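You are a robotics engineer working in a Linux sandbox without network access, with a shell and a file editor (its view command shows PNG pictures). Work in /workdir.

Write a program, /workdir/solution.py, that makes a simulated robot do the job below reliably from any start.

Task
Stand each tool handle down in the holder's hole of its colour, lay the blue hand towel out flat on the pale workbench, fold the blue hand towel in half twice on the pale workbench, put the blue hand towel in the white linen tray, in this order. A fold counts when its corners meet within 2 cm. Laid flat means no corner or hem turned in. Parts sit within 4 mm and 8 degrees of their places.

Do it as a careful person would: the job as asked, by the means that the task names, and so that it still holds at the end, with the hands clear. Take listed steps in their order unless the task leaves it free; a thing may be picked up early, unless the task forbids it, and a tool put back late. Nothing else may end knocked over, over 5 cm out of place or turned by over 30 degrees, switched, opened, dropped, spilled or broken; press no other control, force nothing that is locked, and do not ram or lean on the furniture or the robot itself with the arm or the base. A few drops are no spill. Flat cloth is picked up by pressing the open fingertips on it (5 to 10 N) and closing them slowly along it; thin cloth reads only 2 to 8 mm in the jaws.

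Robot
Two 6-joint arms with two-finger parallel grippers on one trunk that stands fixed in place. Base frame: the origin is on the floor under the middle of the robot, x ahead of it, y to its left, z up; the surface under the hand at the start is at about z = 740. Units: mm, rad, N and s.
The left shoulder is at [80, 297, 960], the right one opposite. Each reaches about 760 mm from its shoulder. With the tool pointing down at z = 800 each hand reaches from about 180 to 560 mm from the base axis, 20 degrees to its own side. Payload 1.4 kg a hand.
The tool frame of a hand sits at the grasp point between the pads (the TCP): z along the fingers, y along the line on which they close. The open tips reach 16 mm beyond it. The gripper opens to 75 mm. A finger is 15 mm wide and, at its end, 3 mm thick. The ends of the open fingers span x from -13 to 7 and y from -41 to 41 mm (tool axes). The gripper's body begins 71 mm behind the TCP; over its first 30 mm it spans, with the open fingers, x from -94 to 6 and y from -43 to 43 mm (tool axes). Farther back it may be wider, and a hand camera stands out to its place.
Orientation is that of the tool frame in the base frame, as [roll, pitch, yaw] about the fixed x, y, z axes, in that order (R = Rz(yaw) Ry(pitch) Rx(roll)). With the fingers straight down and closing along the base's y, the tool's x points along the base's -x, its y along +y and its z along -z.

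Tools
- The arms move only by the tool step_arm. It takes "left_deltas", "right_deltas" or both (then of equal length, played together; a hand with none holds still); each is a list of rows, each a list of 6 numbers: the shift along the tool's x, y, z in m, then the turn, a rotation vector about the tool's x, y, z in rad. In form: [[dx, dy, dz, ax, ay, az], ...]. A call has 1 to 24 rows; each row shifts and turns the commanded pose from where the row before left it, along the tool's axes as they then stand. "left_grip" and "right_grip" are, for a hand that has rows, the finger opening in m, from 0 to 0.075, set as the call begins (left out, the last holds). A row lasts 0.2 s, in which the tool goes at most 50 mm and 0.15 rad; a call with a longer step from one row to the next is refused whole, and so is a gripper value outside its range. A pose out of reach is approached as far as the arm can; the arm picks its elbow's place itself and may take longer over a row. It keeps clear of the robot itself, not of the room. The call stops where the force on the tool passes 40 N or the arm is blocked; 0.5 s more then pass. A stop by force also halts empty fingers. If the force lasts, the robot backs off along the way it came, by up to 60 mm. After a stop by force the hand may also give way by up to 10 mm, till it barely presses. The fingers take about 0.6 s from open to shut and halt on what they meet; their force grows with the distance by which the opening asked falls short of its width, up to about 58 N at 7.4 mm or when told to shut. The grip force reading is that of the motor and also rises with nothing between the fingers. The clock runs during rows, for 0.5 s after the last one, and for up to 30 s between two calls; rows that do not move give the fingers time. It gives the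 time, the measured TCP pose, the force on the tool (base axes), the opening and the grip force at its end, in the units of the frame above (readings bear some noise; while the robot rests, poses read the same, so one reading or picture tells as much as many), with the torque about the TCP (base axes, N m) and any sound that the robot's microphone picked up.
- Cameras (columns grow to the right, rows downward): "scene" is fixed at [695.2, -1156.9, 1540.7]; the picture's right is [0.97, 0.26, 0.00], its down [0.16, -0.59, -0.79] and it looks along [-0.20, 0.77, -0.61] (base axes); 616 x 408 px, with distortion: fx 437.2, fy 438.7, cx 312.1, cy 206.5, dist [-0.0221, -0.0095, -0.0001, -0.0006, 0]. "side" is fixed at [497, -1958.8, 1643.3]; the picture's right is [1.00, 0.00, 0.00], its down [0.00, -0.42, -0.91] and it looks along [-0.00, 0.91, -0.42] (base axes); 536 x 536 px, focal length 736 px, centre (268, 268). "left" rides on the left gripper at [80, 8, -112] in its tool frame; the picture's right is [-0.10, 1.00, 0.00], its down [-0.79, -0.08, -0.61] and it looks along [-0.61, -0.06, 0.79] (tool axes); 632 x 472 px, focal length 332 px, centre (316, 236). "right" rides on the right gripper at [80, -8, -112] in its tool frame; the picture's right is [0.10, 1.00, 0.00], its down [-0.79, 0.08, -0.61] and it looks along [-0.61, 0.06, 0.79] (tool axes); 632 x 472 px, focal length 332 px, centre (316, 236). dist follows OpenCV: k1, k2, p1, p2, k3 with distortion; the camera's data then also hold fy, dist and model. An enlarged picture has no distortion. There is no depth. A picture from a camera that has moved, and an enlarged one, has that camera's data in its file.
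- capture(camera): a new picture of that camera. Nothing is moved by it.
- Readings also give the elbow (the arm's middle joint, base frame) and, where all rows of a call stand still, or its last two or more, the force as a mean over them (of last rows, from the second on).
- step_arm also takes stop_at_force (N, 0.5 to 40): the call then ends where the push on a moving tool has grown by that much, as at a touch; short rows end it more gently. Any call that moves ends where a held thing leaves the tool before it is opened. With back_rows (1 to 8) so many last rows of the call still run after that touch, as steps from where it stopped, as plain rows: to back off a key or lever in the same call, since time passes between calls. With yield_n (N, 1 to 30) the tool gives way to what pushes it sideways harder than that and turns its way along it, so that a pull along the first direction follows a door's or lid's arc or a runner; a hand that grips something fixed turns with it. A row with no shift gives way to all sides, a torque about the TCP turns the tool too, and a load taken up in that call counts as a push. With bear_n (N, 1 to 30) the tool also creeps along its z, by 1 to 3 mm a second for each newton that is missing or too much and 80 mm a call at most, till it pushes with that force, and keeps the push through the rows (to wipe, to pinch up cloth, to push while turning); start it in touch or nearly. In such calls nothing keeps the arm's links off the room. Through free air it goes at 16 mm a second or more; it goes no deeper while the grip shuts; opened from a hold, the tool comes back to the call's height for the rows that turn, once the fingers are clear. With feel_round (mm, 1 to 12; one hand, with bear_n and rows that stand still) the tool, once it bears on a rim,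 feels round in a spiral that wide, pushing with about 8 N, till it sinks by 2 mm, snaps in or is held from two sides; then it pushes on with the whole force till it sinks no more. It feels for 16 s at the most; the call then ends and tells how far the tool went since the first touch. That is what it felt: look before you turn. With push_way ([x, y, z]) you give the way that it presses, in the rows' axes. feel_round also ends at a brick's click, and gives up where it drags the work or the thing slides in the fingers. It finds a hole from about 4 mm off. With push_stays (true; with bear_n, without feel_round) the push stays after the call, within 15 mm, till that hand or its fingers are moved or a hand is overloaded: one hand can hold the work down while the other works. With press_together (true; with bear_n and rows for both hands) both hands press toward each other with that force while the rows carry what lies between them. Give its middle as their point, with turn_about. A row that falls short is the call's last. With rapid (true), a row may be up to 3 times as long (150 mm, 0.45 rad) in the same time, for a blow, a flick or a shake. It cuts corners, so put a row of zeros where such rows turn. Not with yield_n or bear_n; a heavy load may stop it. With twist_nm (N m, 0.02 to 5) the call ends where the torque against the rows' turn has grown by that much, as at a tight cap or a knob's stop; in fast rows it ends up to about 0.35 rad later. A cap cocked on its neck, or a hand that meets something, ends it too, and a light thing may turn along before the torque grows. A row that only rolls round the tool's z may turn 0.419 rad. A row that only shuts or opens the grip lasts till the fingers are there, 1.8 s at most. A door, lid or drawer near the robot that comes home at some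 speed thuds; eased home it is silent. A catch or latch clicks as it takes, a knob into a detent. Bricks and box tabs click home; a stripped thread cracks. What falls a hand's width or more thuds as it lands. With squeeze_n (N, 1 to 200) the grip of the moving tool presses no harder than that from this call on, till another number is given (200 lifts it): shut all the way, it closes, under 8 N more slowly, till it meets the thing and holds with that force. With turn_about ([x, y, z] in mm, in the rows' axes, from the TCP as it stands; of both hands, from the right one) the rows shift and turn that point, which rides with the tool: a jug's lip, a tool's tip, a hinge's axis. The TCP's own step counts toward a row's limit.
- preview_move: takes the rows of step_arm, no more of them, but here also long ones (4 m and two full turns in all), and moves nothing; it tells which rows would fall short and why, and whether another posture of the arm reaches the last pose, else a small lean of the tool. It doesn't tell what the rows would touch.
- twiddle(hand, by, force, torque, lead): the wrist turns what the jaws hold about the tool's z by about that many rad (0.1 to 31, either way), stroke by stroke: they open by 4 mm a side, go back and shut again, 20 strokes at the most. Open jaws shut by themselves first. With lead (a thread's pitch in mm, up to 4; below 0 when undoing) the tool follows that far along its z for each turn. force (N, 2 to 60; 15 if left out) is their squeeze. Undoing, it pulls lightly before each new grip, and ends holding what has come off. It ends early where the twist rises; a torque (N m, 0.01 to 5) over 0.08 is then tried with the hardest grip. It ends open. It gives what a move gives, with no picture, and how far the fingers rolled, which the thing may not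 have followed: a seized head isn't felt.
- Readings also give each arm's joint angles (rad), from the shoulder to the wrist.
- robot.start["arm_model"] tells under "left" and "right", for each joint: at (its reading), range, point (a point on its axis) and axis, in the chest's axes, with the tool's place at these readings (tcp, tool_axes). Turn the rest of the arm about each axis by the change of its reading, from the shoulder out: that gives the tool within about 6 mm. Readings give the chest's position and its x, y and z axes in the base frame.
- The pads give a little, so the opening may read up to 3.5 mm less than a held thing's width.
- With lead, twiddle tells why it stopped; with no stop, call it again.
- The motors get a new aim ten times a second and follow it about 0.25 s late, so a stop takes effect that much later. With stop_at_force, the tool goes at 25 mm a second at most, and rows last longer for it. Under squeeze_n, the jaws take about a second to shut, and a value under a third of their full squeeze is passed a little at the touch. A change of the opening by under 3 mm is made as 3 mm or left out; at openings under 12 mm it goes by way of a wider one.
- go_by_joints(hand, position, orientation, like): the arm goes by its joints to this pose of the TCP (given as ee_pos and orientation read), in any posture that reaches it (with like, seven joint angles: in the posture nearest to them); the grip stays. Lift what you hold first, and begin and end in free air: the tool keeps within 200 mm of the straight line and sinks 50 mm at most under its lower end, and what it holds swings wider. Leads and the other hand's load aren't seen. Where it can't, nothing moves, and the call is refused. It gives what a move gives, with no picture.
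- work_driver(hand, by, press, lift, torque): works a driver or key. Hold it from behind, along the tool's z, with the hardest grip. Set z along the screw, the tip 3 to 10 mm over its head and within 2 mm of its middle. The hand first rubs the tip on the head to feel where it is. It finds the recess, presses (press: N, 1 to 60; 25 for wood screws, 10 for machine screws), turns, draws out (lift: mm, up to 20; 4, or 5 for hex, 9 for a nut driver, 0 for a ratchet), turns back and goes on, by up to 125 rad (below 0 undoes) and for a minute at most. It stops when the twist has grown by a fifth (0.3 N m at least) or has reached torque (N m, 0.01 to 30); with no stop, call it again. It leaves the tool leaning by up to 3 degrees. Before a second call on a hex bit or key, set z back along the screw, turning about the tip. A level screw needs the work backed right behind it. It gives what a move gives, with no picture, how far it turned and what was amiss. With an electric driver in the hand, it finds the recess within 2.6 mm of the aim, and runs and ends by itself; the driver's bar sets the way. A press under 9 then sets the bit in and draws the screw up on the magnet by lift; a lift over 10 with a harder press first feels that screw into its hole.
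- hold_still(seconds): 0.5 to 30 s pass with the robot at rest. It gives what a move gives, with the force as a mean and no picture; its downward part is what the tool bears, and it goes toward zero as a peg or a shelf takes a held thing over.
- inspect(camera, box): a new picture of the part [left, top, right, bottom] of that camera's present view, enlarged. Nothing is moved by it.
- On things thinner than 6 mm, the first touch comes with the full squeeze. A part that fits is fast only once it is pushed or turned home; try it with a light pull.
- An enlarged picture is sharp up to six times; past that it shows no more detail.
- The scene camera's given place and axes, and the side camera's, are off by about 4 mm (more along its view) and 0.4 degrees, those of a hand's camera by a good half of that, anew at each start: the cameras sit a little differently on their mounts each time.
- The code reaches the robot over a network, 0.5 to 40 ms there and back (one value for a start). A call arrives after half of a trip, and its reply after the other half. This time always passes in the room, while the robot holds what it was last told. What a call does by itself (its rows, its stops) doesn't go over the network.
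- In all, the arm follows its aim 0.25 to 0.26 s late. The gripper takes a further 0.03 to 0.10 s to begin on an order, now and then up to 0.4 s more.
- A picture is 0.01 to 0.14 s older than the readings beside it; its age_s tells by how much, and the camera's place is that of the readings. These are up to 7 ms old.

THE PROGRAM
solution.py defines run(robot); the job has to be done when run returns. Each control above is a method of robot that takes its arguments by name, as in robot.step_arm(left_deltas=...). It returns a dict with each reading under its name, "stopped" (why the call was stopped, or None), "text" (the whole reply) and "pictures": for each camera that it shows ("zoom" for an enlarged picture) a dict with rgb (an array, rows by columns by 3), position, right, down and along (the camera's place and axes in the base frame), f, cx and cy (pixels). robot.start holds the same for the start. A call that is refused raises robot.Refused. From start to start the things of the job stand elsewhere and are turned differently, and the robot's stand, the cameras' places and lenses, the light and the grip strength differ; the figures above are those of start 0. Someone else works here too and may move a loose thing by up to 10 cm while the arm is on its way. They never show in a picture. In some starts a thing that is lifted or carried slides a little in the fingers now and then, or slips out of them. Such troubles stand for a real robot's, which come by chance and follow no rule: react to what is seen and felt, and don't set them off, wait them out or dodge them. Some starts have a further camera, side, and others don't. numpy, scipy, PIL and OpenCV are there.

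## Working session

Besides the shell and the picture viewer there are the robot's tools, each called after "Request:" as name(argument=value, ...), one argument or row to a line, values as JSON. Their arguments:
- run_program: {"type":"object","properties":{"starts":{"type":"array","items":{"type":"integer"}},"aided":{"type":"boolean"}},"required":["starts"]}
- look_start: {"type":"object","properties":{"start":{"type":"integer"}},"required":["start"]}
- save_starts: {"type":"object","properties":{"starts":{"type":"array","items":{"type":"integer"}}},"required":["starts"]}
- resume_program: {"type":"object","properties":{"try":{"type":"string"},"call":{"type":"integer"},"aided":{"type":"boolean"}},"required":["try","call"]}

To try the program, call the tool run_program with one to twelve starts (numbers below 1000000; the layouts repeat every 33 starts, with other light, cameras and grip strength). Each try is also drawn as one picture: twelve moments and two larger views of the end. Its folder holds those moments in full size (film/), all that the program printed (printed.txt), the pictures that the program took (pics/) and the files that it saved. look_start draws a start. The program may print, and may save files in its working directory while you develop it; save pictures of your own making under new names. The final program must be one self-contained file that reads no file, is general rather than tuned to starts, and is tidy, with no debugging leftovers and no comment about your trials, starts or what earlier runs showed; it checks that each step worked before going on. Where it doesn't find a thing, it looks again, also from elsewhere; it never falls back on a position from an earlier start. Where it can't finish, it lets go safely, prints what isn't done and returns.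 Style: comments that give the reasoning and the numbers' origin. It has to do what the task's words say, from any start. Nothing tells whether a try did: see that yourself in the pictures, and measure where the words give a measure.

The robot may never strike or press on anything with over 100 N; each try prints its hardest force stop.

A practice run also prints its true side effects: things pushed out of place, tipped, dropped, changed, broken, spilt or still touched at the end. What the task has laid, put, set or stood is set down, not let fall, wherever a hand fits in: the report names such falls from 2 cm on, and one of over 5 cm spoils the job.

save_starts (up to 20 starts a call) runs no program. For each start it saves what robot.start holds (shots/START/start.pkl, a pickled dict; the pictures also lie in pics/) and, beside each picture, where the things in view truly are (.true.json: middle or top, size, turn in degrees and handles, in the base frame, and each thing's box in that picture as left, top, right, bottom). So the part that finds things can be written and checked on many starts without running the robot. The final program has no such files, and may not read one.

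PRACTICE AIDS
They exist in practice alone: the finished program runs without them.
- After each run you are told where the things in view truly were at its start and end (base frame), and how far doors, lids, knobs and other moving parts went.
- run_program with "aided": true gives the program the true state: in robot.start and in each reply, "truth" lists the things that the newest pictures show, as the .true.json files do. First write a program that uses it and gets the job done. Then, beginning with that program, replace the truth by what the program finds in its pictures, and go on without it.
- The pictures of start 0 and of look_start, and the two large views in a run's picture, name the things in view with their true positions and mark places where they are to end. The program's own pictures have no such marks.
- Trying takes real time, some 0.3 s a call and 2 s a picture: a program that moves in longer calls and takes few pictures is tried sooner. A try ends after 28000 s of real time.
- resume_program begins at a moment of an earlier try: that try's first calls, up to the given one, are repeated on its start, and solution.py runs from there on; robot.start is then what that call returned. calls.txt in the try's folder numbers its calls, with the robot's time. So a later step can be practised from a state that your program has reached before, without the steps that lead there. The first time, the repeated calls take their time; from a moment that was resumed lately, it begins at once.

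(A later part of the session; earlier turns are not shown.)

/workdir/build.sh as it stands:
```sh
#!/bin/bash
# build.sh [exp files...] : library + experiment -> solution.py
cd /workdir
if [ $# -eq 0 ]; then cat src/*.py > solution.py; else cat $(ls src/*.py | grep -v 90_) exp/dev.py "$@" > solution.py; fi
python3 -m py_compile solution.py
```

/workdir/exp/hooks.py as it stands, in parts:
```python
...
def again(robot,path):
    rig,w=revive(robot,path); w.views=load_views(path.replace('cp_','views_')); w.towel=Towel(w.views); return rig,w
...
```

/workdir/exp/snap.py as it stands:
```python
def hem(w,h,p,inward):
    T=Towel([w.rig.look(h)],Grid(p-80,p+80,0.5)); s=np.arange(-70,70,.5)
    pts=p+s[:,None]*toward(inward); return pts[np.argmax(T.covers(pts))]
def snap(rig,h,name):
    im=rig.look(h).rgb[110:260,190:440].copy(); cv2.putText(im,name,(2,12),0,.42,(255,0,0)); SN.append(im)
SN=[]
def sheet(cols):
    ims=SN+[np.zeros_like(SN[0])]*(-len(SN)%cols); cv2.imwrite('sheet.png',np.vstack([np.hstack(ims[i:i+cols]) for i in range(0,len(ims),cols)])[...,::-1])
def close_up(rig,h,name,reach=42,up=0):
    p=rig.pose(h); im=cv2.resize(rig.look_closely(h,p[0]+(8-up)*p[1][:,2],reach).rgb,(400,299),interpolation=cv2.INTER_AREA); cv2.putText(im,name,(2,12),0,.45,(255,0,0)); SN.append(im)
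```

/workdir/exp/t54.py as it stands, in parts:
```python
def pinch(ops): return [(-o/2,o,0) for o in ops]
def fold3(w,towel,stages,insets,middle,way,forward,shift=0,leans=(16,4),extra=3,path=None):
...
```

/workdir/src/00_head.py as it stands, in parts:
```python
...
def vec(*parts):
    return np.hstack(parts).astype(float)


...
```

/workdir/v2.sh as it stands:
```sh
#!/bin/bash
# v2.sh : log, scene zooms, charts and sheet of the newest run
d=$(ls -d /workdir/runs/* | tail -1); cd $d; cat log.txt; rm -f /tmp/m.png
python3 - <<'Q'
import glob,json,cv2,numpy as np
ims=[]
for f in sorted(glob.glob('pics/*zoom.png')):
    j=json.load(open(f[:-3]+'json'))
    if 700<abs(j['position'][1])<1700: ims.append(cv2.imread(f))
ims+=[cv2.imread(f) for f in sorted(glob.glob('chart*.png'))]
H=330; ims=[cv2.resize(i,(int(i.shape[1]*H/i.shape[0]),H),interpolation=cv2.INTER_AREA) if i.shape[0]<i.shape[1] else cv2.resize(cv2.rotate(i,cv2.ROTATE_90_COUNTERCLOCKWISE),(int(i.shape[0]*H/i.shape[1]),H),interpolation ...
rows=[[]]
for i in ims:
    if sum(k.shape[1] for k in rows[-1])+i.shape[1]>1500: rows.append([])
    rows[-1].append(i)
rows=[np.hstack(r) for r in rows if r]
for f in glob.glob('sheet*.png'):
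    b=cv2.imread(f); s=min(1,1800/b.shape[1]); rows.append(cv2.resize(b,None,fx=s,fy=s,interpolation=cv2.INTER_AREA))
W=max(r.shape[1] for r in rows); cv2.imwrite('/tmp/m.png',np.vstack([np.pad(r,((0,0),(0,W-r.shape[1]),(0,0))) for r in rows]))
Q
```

Request:
resume_program(
  try="094_start337",
  call=175,
  aided=true,
)

```text
start 337: the program ran to its end; ended at 242 s after 24 calls; force stops 0; side effects: none; picture: runs/099_start337/film.png
truly, at the start (base frame, mm): clay tool holder middle [512.0, 340.0, 771.0], turned -90.0 degrees; red round brush middle [252.0, 345.0, 767.0], turned 135.0 degrees; blue flat brush middle [297.0, 346.0, 767.0], turned 135.0 degrees; green loop tool middle [342.0, 343.0, 767.0], turned 134.0 degrees; yellow ball tool middle [387.0, 345.0, 767.0], turned 139.0 degrees; black paddle tool middle [432.0, 344.0, 767.0], turned 137.0 degrees; blue hand towel middle [371.0, -58.0, 757.0], its own corners [[438.0, -35.0, 741.0], [466.0, -121.0, 789.0], [339.0, -173.0, 741.0], [176.0, 19.0, 734.0]], 35% lying open; pale workbench top [532.0, -50.0, 740.0], turned -90.0 degrees; kit tray top [376.0, -347.0, 744.0], turned -90.0 degrees; tool rest middle [342.0, 374.0, 757.0], turned -90.0 degrees; tool board middle [387.0, 340.0, 744.0], turned -90.0 degrees; white linen tray middle [376.0, -347.0, 755.0], turned -90.0 degrees
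truly, at the end (base frame, mm): clay tool holder middle [512.0, 340.0, 771.0], turned -90.0 degrees; red round brush middle [252.0, 345.0, 767.0], turned 135.0 degrees; blue flat brush middle [297.0, 346.0, 767.0], turned 135.0 degrees; green loop tool middle [342.0, 343.0, 767.0], turned 134.0 degrees; yellow ball tool middle [387.0, 345.0, 767.0], turned 139.0 degrees; black paddle tool middle [432.0, 344.0, 767.0], turned 137.0 degrees; blue hand towel middle [387.0, 19.0, 745.0], its own corners [[480.0, -80.0, 741.0], [451.0, -90.0, 747.0], [452.0, -99.0, 743.0], [459.0, -96.0, 744.0]], 28% lying open; pale workbench top [532.0, -50.0, 740.0], turned -90.0 degrees; kit tray top [376.0, -347.0, 744.0], turned -90.0 degrees; tool board middle [387.0, 340.0, 744.0], turned -90.0 degrees; tool rest middle [342.0, 374.0, 757.0], turned -90.0 degrees; white linen tray middle [376.0, -347.0, 755.0], turned -90.0 degrees
```

```bash
cd /workdir; ./v2.sh
```

```text
apart 26.016094739441748 held 197.40505486205316
  take [(array([506., 104.]), -34, -90.0, 10), (array([399., -56.]), -34, 90.0, 8)]
  held [3.5, 8.3]
   190 taken [[275, 10, 745], [490, -130, 741], [487, -139, 742], [277, -2, 741]] open 0.43 top 770.0 pairs 13 10 spread 259
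    taken [(array([498., 108., 766.]), 8), (array([396., -59., 773.]), 7)] 196
   194 hanging [[478, -73, 750], [490, -82, 779], [501, -88, 779], [493, -87, 765]] open 0.08 top 926.0 pairs 25 13 spread 40
    hang [(array([498., 116., 923.]), 11), (array([494., -80., 918.]), 9)] 197
    down [(array([333., 115., 776.]), 11), (array([329., -82., 773.]), 9)] 198
   198 released [[480, -80, 741], [451, -90, 747], [452, -99, 743], [459, -96, 744]] open 0.28 top 768.0 pairs 27 10 spread 34
```

View /tmp/m.png

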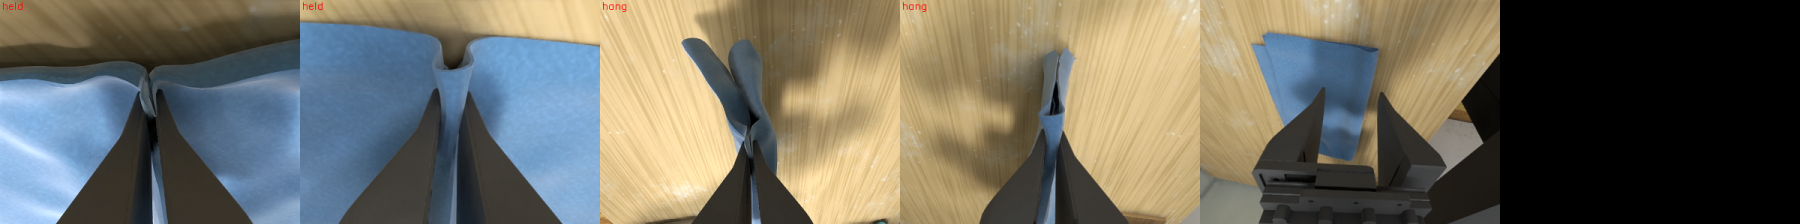

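```bash
cd /workdir && cat > exp/t55.py <<'E'
def main(robot):
    rig,w=again(robot,'094_start337/cp_06')
    fold3(w,w.towel,pinch((37,25,14,0)),(8,22),vec(410, w.y - 20),0,False,0,(8,8),path=[(157,154,10),(95,123,20),(31,60,32),(10,42,38),(0,32,38)])
E
./build.sh exp/snap.py exp/hooks.py exp/t54.py exp/t55.py
```

```text
(no output)
```

Request:
resume_program(
  try="094_start337",
  call=175,
  aided=true,
)

```text
start 337: the program ran to its end; ended at 230 s after 18 calls; force stops 0; side effects: kit towel is still touched; picture: runs/100_start337/film.png
truly, at the start (base frame, mm): clay tool holder middle [512.0, 340.0, 771.0], turned -90.0 degrees; red round brush middle [252.0, 345.0, 767.0], turned 135.0 degrees; blue flat brush middle [297.0, 346.0, 767.0], turned 135.0 degrees; green loop tool middle [342.0, 343.0, 767.0], turned 134.0 degrees; yellow ball tool middle [387.0, 345.0, 767.0], turned 139.0 degrees; black paddle tool middle [432.0, 344.0, 767.0], turned 137.0 degrees; blue hand towel middle [371.0, -58.0, 757.0], its own corners [[438.0, -35.0, 741.0], [466.0, -121.0, 789.0], [339.0, -173.0, 741.0], [176.0, 19.0, 734.0]], 35% lying open; pale workbench top [532.0, -50.0, 740.0], turned -90.0 degrees; kit tray top [376.0, -347.0, 744.0], turned -90.0 degrees; tool rest middle [342.0, 374.0, 757.0], turned -90.0 degrees; tool board middle [387.0, 340.0, 744.0], turned -90.0 degrees; white linen tray middle [376.0, -347.0, 755.0], turned -90.0 degrees
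truly, at the end (base frame, mm): clay tool holder middle [512.0, 340.0, 771.0], turned -90.0 degrees; red round brush middle [252.0, 345.0, 767.0], turned 135.0 degrees; blue flat brush middle [297.0, 346.0, 767.0], turned 135.0 degrees; green loop tool middle [342.0, 343.0, 767.0], turned 134.0 degrees; yellow ball tool middle [387.0, 345.0, 767.0], turned 139.0 degrees; black paddle tool middle [432.0, 344.0, 767.0], turned 137.0 degrees; blue hand towel middle [441.0, 10.0, 744.0], its own corners [[265.0, -1.0, 743.0], [477.0, -155.0, 741.0], [471.0, -164.0, 742.0], [267.0, -8.0, 741.0]], 48% lying open; pale workbench top [532.0, -50.0, 740.0], turned -90.0 degrees; kit tray top [376.0, -347.0, 744.0], turned -90.0 degrees; tool board middle [387.0, 340.0, 744.0], turned -90.0 degrees; white linen tray middle [376.0, -347.0, 755.0], turned -90.0 degrees; tool rest middle [342.0, 374.0, 757.0], turned -90.0 degrees
EXC Failed('the towel is not in the fingers') [('main', 1868), ('fold3', 1861), ('take', 1823), ('take', 1380), ('check_hold', 1387)]
```

```bash
cd /workdir; ./v2.sh
```

```text
apart 32.20857575916341 held 205.85339359617274
  take [(array([507., 113.]), -34, -90.0, 8), (array([394., -54.]), -34, 90.0, 8)]
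  held [0.0, 2.2]
   193 taken [[265, -1, 743], [477, -155, 741], [471, -164, 742], [267, -8, 741]] open 0.48 top 777.0 pairs 8 11 spread 263
PRINT EXC Failed('the towel is not in the fingers') [('main', 1868), ('fold3', 1861), ('take', 1823), ('take', 1380), ('check_hold', 1387)]
```

View /tmp/m.png

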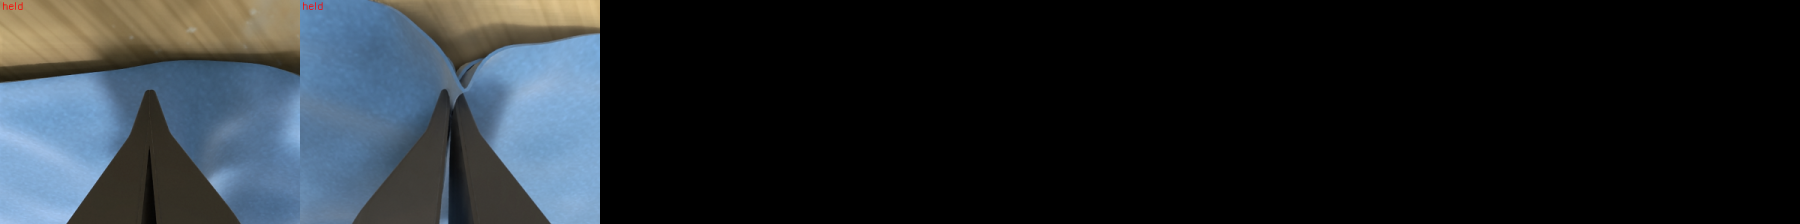

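```bash
cd /workdir && wc -l src/*.py && cat build.sh && cat src/70_towelwork.py
```

```text
   92 src/00_head.py
  156 src/10_arm.py
   92 src/20_view.py
  128 src/30_rig.py
  146 src/40_calib.py
   44 src/45_room.py
  119 src/50_tool_sight.py
  286 src/55_tools.py
  139 src/60_towel_sight.py
  204 src/65_towel.py
  225 src/70_towelwork.py
   16 src/90_run.py
 1647 total
#!/bin/bash
# build.sh [exp files...] : library + experiment -> solution.py
cd /workdir
if [ $# -eq 0 ]; then cat src/*.py > solution.py; else cat $(ls src/*.py | grep -v 90_) exp/dev.py "$@" > solution.py; fi
python3 -m py_compile solution.py


# ---------------------------------------------------------------- spreading, folding and putting away the towel

# The swing that lays the towel out, row by row: x from its far end, height from the hanging one, pitch.  The hands
# go forward briskly and come back down as the free hem swings out, so that it lands flat and pointing away.
SWING = [(-130, 0, 95), (-65, 0, 95), (0, 0, 95), (0, -15, 95), (-8, -53, 92), (-45, -75, 88), (-90, -97, 84),
         (-135, -125, 78), (-175, -160, 70)]
SWING_END = 700.0       # the arms reach no farther at that height
# Laying down a hanging piece: how far the hands still are from its end, and their height, in its lengths.
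LAYING = [(1.12, 1.12), (1.06, 1.04), (0.64, 0.83), (0.21, 0.36)]
STEPS = ["lay the towel out flat", "fold the towel once", "fold the towel twice", "put the towel in the tray"]
SHAPES = [TOWEL, TOWEL / (2, 1), TOWEL / 2]


class Towelwork(Cloth):

    # ---- laying it out flat

    @staticmethod
    def lies(towel, size, slack):
        """Whether the outline is a rectangle of that size."""
        box, stray = towel.rectangle()
        return np.all(np.abs(2 * box.half - sorted(size)[::-1]) < slack) and stray < slack

    def free_hem(self, towel):
        """The left and right corner of a short hem that lies free on the robot's side of the towel, or None."""
        def doubt(pair):
            left, right = pair
            length = (right.index - left.index) % len(towel.rim)
            return (min(left.flaw, 3) + min(right.flaw, 3) + abs(length - TOWEL[1]) / 20
                    + (wrap(heading(left.point - right.point) - 90) / 50) ** 2)

        pair = min(itertools.permutations(towel.corners, 2), key=doubt, default=None)
        return dict(zip(HANDS, pair)) if pair and doubt(pair) < 7 else None

    @staticmethod
    def spot(hand, corner):
        """Where a hand scoops up the short hem at its corner, and the way into the cloth."""
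        along = corner.ahead if hand == "left" else corner.behind
        return corner.point + INSET * along, heading(along) + 90 * SIDE[hand]

    def draw(self, corners):
        """Draw the corner that lies worst toward where the hands can best take it."""
        best = {hand: vec(self.edge + 145, self.y + SIDE[hand] * 105) for hand in corners}
        hand = max(corners, key=lambda hand: norm(corners[hand].point - best[hand]))
        inside = 54 * corners[hand].inward
        self.slide(hand, corners[hand].point + inside, best[hand] + inside)

    def take_hem(self, corners, grips):
        self.hover({hand: raised(grip.pose(), 75) for hand, grip in grips.items()})
        for hand, grip in grips.items():
            point = corners[hand].point
            near = Towel([self.near[hand]], Grid(point - 100, point + 100, 0.5))
            corner = min(near.corners, key=lambda corner: norm(corner.point - point), default=None)
            if not corner or norm(corner.point - point) > 25:
                raise Failed("the corner is no longer where it was")
            place, way = self.spot(hand, corner)
            line = place + np.arange(-30, 30, 0.5)[:, None] * toward(way)
            grip.place = line[np.argmax(near.covers(line))]
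        self.take(grips)

    def swing_out(self):
        """Hang the towel from the held hem, and lay it out with that hem near the robot."""
        width, top = 245, BENCH + TOWEL[0] + 3

        def at(x, z, pitch):
            return self.pair(vec(x, self.y), z, 0, pitch, width)

        self.carry(at(310, 900, 5), at(340, 1020, 35), at(420, 1150, 65), at(SWING_END - 195, top + 5, 92), speed=150)
        for width in np.arange(253, TOWEL[1] + 5, 10):      # spread the hands till the hem holds them back
            self.carry(at(SWING_END - 195, top, 95), speed=60)
            reached = norm(self.rig.pose("left")[0] - self.rig.pose("right")[0])
            if reached < width - 9:
                break
        width = reached
        self.rig.call("hold_still", seconds=2)
        swing = [at(SWING_END + dx, top + dz, pitch) for dx, dz, pitch in SWING]
        trouble = self.rig.follow({hand: [poses[hand] for poses in swing] for hand in HANDS}, rapid=True)
        if trouble:
            raise Failed(trouble)
        near = max(self.edge + 40, 255)
        self.carry(at(near + 70, BENCH + 95, 15), at(near + 30, BENCH + 50, 5), at(near, BENCH + 41, 0), speed=130)
        self.release(HANDS)

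    def pat(self, towel):
        """Press down the small tents that the scoops have left at the near corners."""
        _, left, right, _ = towel.sides(0)
        across = unit(left - right)
        way = heading(across) - 90
        grips = self.plan_grips({hand: (corner + 14 * toward(way) - 11 * SIDE[hand] * across, way)
                                 for hand, corner in zip(HANDS, (left, right))}, stages=PINCH)
        if grips:
            poses = {hand: grip.pose() for hand, grip in grips.items()}
            self.hover(lifted(poses, 45), 0)
            self.press(poses, PRESS)
            self.let_up(poses, 25)

    def spread(self, towel):
        """One step toward a flat towel."""
        corners = self.free_hem(towel)
        if not corners:
            raise Failed("no short hem lies free")
        grips = self.plan_grips({hand: self.spot(hand, corner) for hand, corner in corners.items()})
        if grips:
            self.take_hem(corners, grips)
            self.swing_out()
        else:
            self.draw(corners)

    # ---- folding it

    def fold(self, towel, stages, middle, way, forward):
        """Fold the piece across its length.  Taken up by the middle of its long sides, the two halves hang side by
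        side.  They are laid down together about `middle`, the hands moving toward or away from the heading `way`."""
        far_left, near_left, near_right, far_right = towel.sides(towel.rectangle()[0].yaw)
        left, right = (far_left + near_left) / 2, (far_right + near_right) / 2
        half, across = (norm(far_left - near_left) + norm(far_right - near_right)) / 4, unit(left - right)
        lying, sign, inset = heading(across) - 90, -1 if forward else 1, 14 if stages is PINCH else 17
        # The half that comes to lie on top goes round the inside of the bend and gains 9 mm, so it is given less.
        centre, width = (left + right) / 2 + 4.5 * sign * toward(lying), norm(left - right) - 2 * inset
        grips = self.plan_grips({hand: (centre + SIDE[hand] * width / 2 * across, lying) for hand in HANDS}, swerves=(0,), stages=stages)
        if not grips:
            raise Failed("the hands can't get at the towel to fold it")
        lean = 8 if width > 240 else 14

        def at(short, z, pitch):
            return self.pair(middle + sign * (short + 15 - half / 2) * toward(way), BENCH + z, way, sign * pitch, width + 3, lean)

        self.hover({hand: raised(grip.pose(), 60) for hand, grip in grips.items()}, stages[0][1])
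        self.take(grips)
        self.carry(*[self.pair(centre, BENCH + z, lying, pitch, width + 3, lean) for z, pitch in ((0.7 * half, 5), (half + 36, 20))],
                   at(LAYING[0][0] * half, half + 34, 5), speed=120)
        self.rig.call("hold_still", seconds=2)
        self.carry(*[at(short * half, z * half, 10) for short, z in LAYING[1:]], at(15, 50, 10), at(0, 35, 10), speed=110)
        self.release(HANDS)

    # ---- putting it away

    def look_in_tray(self):
        """Two views from over the tray, which also tell where it now stands."""
        arm, views = self.arms["right"], []
        for x in (330, 480):
            place = vec(x, self.tray.middle[1] + 30 if self.tray else -430)
            pose = arm.tilted((vec(place, 1000), facing(heading(place - arm.points[0][:2]), 0)))
            self.go(*self.way_to({"right": pose})[1:], grips={"right": 75})
            views.append(self.rig.look("right"))
        self.tray = find_tray(views) or self.tray
        if not self.tray:
            raise Failed("the tray is nowhere to be seen")
        return views

    def stow(self, towel):
        """Scoop up the folded towel by the short side with its hems, near the corners so that they stay together,
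        and lay it along the tray."""
        self.look_in_tray()
        far_left, near_left, near_right, far_right = towel.sides(0)
        along = (far_left + near_left - far_right - near_right) / 2
        length, way = norm(along), heading(along)
        grips = self.plan_grips({"right": (far_right + 55 * unit(near_right - far_right), way)},
                                swerves=(180, 188, 172), stages=STACK)
        if not grips:
            raise Failed("the hand can't get at the folded towel")
        grip, arm = grips["right"], self.arms["right"]
        aside = norm((near_right + far_right) / 2 - grip.place)

        def over(share, z):
            return {"right": arm.tilted((vec(grip.place + share * along, BENCH + z), facing(way + grip.yaw)))}

        def at(short, z, pitch):
            yaw = self.tray.yaw
            place = self.tray.middle + aside * toward(yaw - 90) + (short - length / 2 + 12) * toward(yaw)
            return {"right": arm.tilted((vec(place, TRAY_FLOOR + z), pitched(yaw, pitch) @ facing(yaw - 90)))}

        self.hover({"right": raised(grip.pose(), 60)}, STACK[0][1])
        self.take(grips)
        self.carry(over(0.2, 0.5 * length), over(0.5, length + 75), at(length, length + 70, 15), speed=120)
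        self.rig.call("hold_still", seconds=1.5)
        self.carry(*[at(short * (length - 12), z * length, 15) for short, z in LAYING[1:]], at(15, 55, 10), at(0, 42, 5), speed=110)
        self.release(["right"], 40)

    def in_tray(self):
        views = self.look_in_tray()
        try:
            return self.tray.distance(Towel(views, z=TRAY_FLOOR + 3).rim).max() < 5
        except Failed:
            return False

    # ---- the whole job

    def let_go(self):
        """After a failed step: cloth that is still held is laid down, trailing away from the robot."""
        hands = self.holding()
        if hands and max(self.rig.pose(hand)[0][2] for hand in hands) > BENCH + 70:
            for x, z, pitch in ((520, 1150, 60), (480, 960, 40), (self.edge + 120, 800, 5)):
                poses = self.pair(vec(x, self.y), z, 0, pitch, 220)
                self.rig.move({hand: poses[hand] if hand in hands else self.abreast(330, 1000, 10, 640)[hand] for hand in HANDS}, speed=140)
        self.release(HANDS)

    def run(self):
        """Look, and take the next step from how the towel lies.  Returns the steps that aren't done."""
        done, patted = 0, False
        for _ in range(20):
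            try:
                self.survey()
                towel = self.towel
                done = next((k + 1 for k in range(min(done + 1, len(SHAPES))) if self.lies(towel, SHAPES[k], 14)), 0)
                if done == 0:
                    patted = False
                    self.spread(towel)
                elif done == 1 and not patted:
                    patted = True
                    self.pat(towel)
                elif done == 1:
                    self.fold(towel, PINCH, vec(max(430, self.edge + 200), min(self.limit - 195, 20)), 56, forward=True)
                elif done == 2:
                    self.fold(towel, WIDE_PINCH, vec(390, self.y - 20), 0, forward=False)
                else:
                    self.stow(towel)
                    if self.in_tray():
                        return []
            except Failed as failure:
                print(f"the towel: {failure}")
                self.let_go()
        return STEPS[done:]
```

```bash
cd /workdir && cat src/65_towel.py && cat src/90_run.py
```

```text
# ---------------------------------------------------------------- handling cloth

# Where the left hand goes to look at the towel: x, offset from the middle of the free strip, z, yaw, lean.
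# The right hand goes to the mirrored places.
TOWEL_LOOKOUTS = [(320, 190, 965, -80, -10), (290, 140, 990, -8, 0), (480, 140, 1000, -15, 27)]
SIDE = {"left": 1.0, "right": -1.0}
INSET = 16.0        # from a corner to the middle of the fingers, whose ends are 15 mm wide
# Ways to gather a pleat, stage by stage: how far the first finger is past the aim, the opening, and the pitch.
# A scoop takes up a hem with a pleat only 15 mm high, which falls open again; a higher one topples and tucks the
# hem in.  One finger starts on the bench beside the hem, the other on the cloth, and they meet half way.
SCOOP = [(-4, 37, 3.5), (2, 25, 3.5), (7.5, 14, 3.5), (14.5, 0, 3.5)]
# For the four layers of the folded towel the pitch grows, so that the first finger stays on the bench.
STACK = [(-7, 58, 8), (6, 43, 11), (18, 29, 16), (27, 18, 24), (38, 0, 24)]
# In a pinch both fingers are on the cloth.  A second layer buckles with the first only over the wider span.
PINCH, WIDE_PINCH = ([(-opening / 2, opening, 0) for opening in openings] for openings in ((37, 25, 14, 0), (58, 44, 29, 14, 0)))
PRESS = 8.0
HOLDS = 1.2         # the least opening that a pleat reads; empty fingers read up to 0.4


def lifted(poses, height):
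    return {hand: raised(pose, height) for hand, pose in poses.items()}


def pitched(inward, degrees):
    """The turn that swings the fingers from straight down toward the heading `inward`."""
    return turn(np.radians(degrees) * vec(toward(inward - 90), 0))


class Grip:
    """How a hand takes the cloth: its fingers close along the heading `way`, which at a hem points into the cloth.
    Its yaw is counted from that heading."""

    def __init__(self, place, way, yaw, lean, stages=SCOOP):
        self.place, self.way, self.yaw, self.lean, self.stages = place, way, yaw, lean, stages

    def pose(self, stage=0):
        past, opening, pitch = self.stages[stage]
        rotation = pitched(self.way, pitch) @ facing(self.way + self.yaw, self.lean)
        across = rotation[:, 1] * np.sign(rotation[:2, 1] @ toward(self.way))
        tip = vec(self.place + past * toward(self.way), (BENCH if pitch else CLOTH) + 7 * abs(np.sin(np.radians(self.lean))))
        return tip - TIP * rotation[:, 2] + across * opening / 2, rotation


class Cloth:
    """What the hands can do with cloth on the free strip of bench between the tool board and the tray."""

    def __init__(self, rig, views, things):
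        self.rig, self.arms = rig, rig.arms
        self.things = things                        # what the hands have to keep clear of, the holder first
        self.limit = things[0].middle[1] - 105      # the board reaches this far from the holder's middle
        self.edge = bench_edge(views, self.limit - 20)
        self.tray = find_tray(views)
        self.y = self.limit - 50 - TOWEL[1] / 2     # the middle of the strip
        self.towel, self.views, self.near = None, [], {}        # from the last survey, and from over the grips

    # ---- moving

    def go(self, *poses, **options):
        """Move the hands through poses, each a dict by hand; being stopped on the way fails the step."""
        trouble = self.rig.move({hand: [pose[hand] for pose in poses] for hand in poses[0]}, **options)
        if trouble:
            raise Failed(trouble)

    def abreast(self, x, z, lean, width, yaw=0.0):
        """Both hands side by side over the strip, turned in by `yaw`."""
        return {hand: arm.eased((vec(x, self.y + SIDE[hand] * width / 2, z), facing(-SIDE[hand] * yaw, lean)))
                for hand, arm in self.arms.items()}

    def clear(self, poses, opening=SCOOP[0][1]):
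        """Whether the hands reach these poses and touch neither each other nor anything on the bench."""
        boxes = self.things + [BEAM] + ([self.tray] if self.tray else [])
        return (all(clear_of(boxes, pose, opening, 8) and self.arms[hand].reaches(pose) for hand, pose in poses.items())
                and (len(poses) == 1 or apart(poses, opening) > 27))

    def roomy(self, poses):
        """Poses above these, high enough to clear the standing tools.  The right hand makes room for both to turn."""
        most = {"left": np.inf, "right": poses["left"][0][1] - 310}
        return {hand: self.arms[hand].eased((np.clip(point, (285, -np.inf, 935), (540, most[hand], 1050)), rotation))
                for hand, (point, rotation) in poses.items()}

    def here(self):
        return {hand: self.rig.pose(hand) for hand in HANDS}

    def way_to(self, poses):
        """The way to poses near the bench; a hand that has none stands aside."""
        poses = {**self.abreast(330, 950, 10, 560), **poses}
        return self.roomy(self.here()), self.roomy(poses), poses

    def allowed(self, poses):
        """Whether the robot would take the hands there, with 8 mm to spare toward its own body."""
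        return self.rig.allows(*self.way_to({hand: (point - (8, 0, 0), rotation) for hand, (point, rotation) in poses.items()}))

    def hover(self, poses, opening=75):
        """Go to poses over the towel, and see that nobody has moved it meanwhile: no wood shows where it lay."""
        self.go(*self.way_to(poses), grips=dict.fromkeys(HANDS, opening))
        self.near = {hand: self.rig.look(hand) for hand in poses}
        for view in self.near.values():
            if (view.plan_mask(TABLE, CLOTH, shrunk(woody(view.rgb), 2)) & shrunk(self.towel.mask, 14)).sum() > 500:
                raise Failed("the towel has been moved")

    # ---- looking

    def survey(self):
        self.views = []
        self.go(self.roomy(self.here()), grips=dict.fromkeys(HANDS, 75))
        for x, aside, z, yaw, lean in TOWEL_LOOKOUTS:
            self.go(self.abreast(x, z, lean, 2 * aside, -yaw))
            self.views += [self.rig.look(hand) for hand in HANDS]
        self.tray = find_tray(self.views) or self.tray
        self.towel = Towel(self.views)

    # ---- taking hold

    def press(self, poses, force):
        """Set the fingertips down at these poses and bear on them."""
        self.go(lifted(poses, 12), speed=90)
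        self.rig.settle(lifted(poses, 12), 2.0)
        self.go(lifted(poses, 2), speed=50)
        self.rig.still(poses, 5, bear_n=force)

    def let_up(self, poses, height):
        """Lift after pressing, which has left the command some 20 mm too deep.  The robot may take the cloth's
        settling in the fingers for a slip and stop once."""
        for hand in poses:
            self.arms[hand].command = self.arms[hand].q.copy()
        if self.rig.move(lifted(poses, height + 20), speed=90):
            self.go(lifted(poses, height), speed=90)

    def slide(self, hand, start, end):
        """Draw the cloth over the bench under one hand's fingertips: it slides more easily on wood than on them."""
        for lean, swerve in itertools.product((-12, -24, 0, 12, 24), (30, 60, 0, -30)):
            rotation = facing(heading(start - self.arms[hand].points[0][:2]) + swerve * SIDE[hand], lean)
            first, last = ({hand: (vec(place, CLOTH + 3) - TIP * rotation[:, 2], rotation)} for place in (start, end))
            if self.clear(last, 16) and self.clear(first, 16) and self.allowed(first):
                break
        else:
            raise Failed("the fingers can't get at the towel to draw it")
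        self.hover(lifted(first, 50), 16)
        self.press(first, 4)
        rows = int(norm(end - start) / 16) + 1
        self.rig.follow({hand: [between(first[hand], last[hand], (k + 1) / rows) for k in range(rows)]}, pressing=True, bear_n=4)
        self.let_up({hand: self.rig.pose(hand)}, 50)

    def plan_grips(self, spots, swerves=(0, 8, -8, 16, -16), **kind):
        """The most natural grips that the robot can make, or None.  `spots` gives each hand's place and way.
        The hands face each other, leaning apart to make room."""
        options = {hand: [] for hand in spots}
        for hand, swerve, lean in itertools.product(spots, swerves, (8, 0, 13, 18, 24, -8, -16, -24)):
            grip = Grip(*spots[hand], swerve - 90 * SIDE[hand], lean, **kind)
            if self.clear({hand: grip.pose()}) and self.clear({hand: raised(grip.pose(), 75)}, 75):
                options[hand].append((abs(swerve - swerves[0]) / 6 + ((lean - 5) / 14) ** 2, grip))
        previews = 0
        for choice in sorted(itertools.product(*options.values()), key=lambda choice: sum(cost for cost, _ in choice)):
            grips = {hand: grip for hand, (_, grip) in zip(spots, choice)}
            poses = {hand: grip.pose() for hand, grip in grips.items()}
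            if previews < 10 and (len(poses) == 1 or apart(poses, 50) > 30 + 2 * previews):
                previews += 1
                if self.allowed(poses):
                    return grips
        return None

    def take(self, grips):
        """Gather the pleats, with the hands over their places, and lift them a little."""
        openings = [opening for _, opening, _ in next(iter(grips.values())).stages]
        stages = [{hand: grip.pose(stage) for hand, grip in grips.items()} for stage in range(len(openings))]
        self.go(lifted(stages[0], 40), grips=dict.fromkeys(grips, openings[0]))
        self.press(stages[0], PRESS)
        for (before, after), opening in zip(itertools.pairwise(stages), openings[1:]):
            options = {f"{hand}_grip": opening / 1000 for hand in grips}
            for hand, (point, rotation) in before.items():
                # The fingers drag the hand about as they close; most of that is taken back at each stage.
                shift = after[hand][0] - point + 0.6 * vec((point - self.rig.pose(hand)[0])[:2], 0)
                options[f"{hand}_deltas"] = [list(vec(rotation.T @ shift / 1000, rotvec(rotation.T @ after[hand][1])) / 3)] * 3
            self.rig.call("step_arm", bear_n=PRESS, **options)
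        self.let_up(stages[-1], 20)
        self.check_hold(grips)

    def holding(self):
        return [hand for hand in HANDS if HOLDS < self.arms[hand].opening < 14]

    def check_hold(self, hands):
        if set(hands) - set(self.holding()):
            raise Failed("the towel is not in the fingers")

    def carry(self, *poses, **options):
        self.go(*poses, **options)
        self.check_hold(poses[0])

    def release(self, hands, opening=50):
        self.rig.still(hands, 4, grips=dict.fromkeys(hands, opening))
        self.go({hand: self.arms[hand].tilted(raised(self.rig.pose(hand), 60)) for hand in hands}, speed=80)

    def holds(self, hand, place, z, way, pitch, lean):
        """The pose of a hand that holds cloth which trails toward `way`, as near as its wrist and reach allow."""
        arm = self.arms[hand]
        radial = heading(place - arm.points[0][:2])
        yaw = radial + np.clip(wrap(way - 90 * SIDE[hand] - radial), -104, 104)       # the wrist rolls by 118 degrees
        return arm.tilted((vec(place, z), pitched(way, pitch) @ facing(yaw, lean)))

    def pair(self, middle, z, way, pitch, width, lean=8):
        """Both hands, facing each other along an edge of the cloth that runs across the heading `way`."""
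        return {hand: self.holds(hand, middle + SIDE[hand] * width / 2 * toward(way + 90), z, way, pitch, lean) for hand in HANDS}


# ---------------------------------------------------------------- the job

def run(robot):
    rig = Rig(robot)
    undone = [f"stand the {colour} tool in its hole" for colour in COLOURS] + STEPS
    try:
        views = calibrate(rig)
        tools = Toolwork(rig, views)
        undone = [f"stand the {colour} tool in its hole" for colour in tools.run()] + STEPS
        if tools.holes:
            undone = undone[:-len(STEPS)] + Towelwork(rig, views, tools.holder()).run()
    except Failed as failure:
        print(f"stopped: {failure}")
    print("not done: " + "; ".join(undone) if undone else "all done")
```

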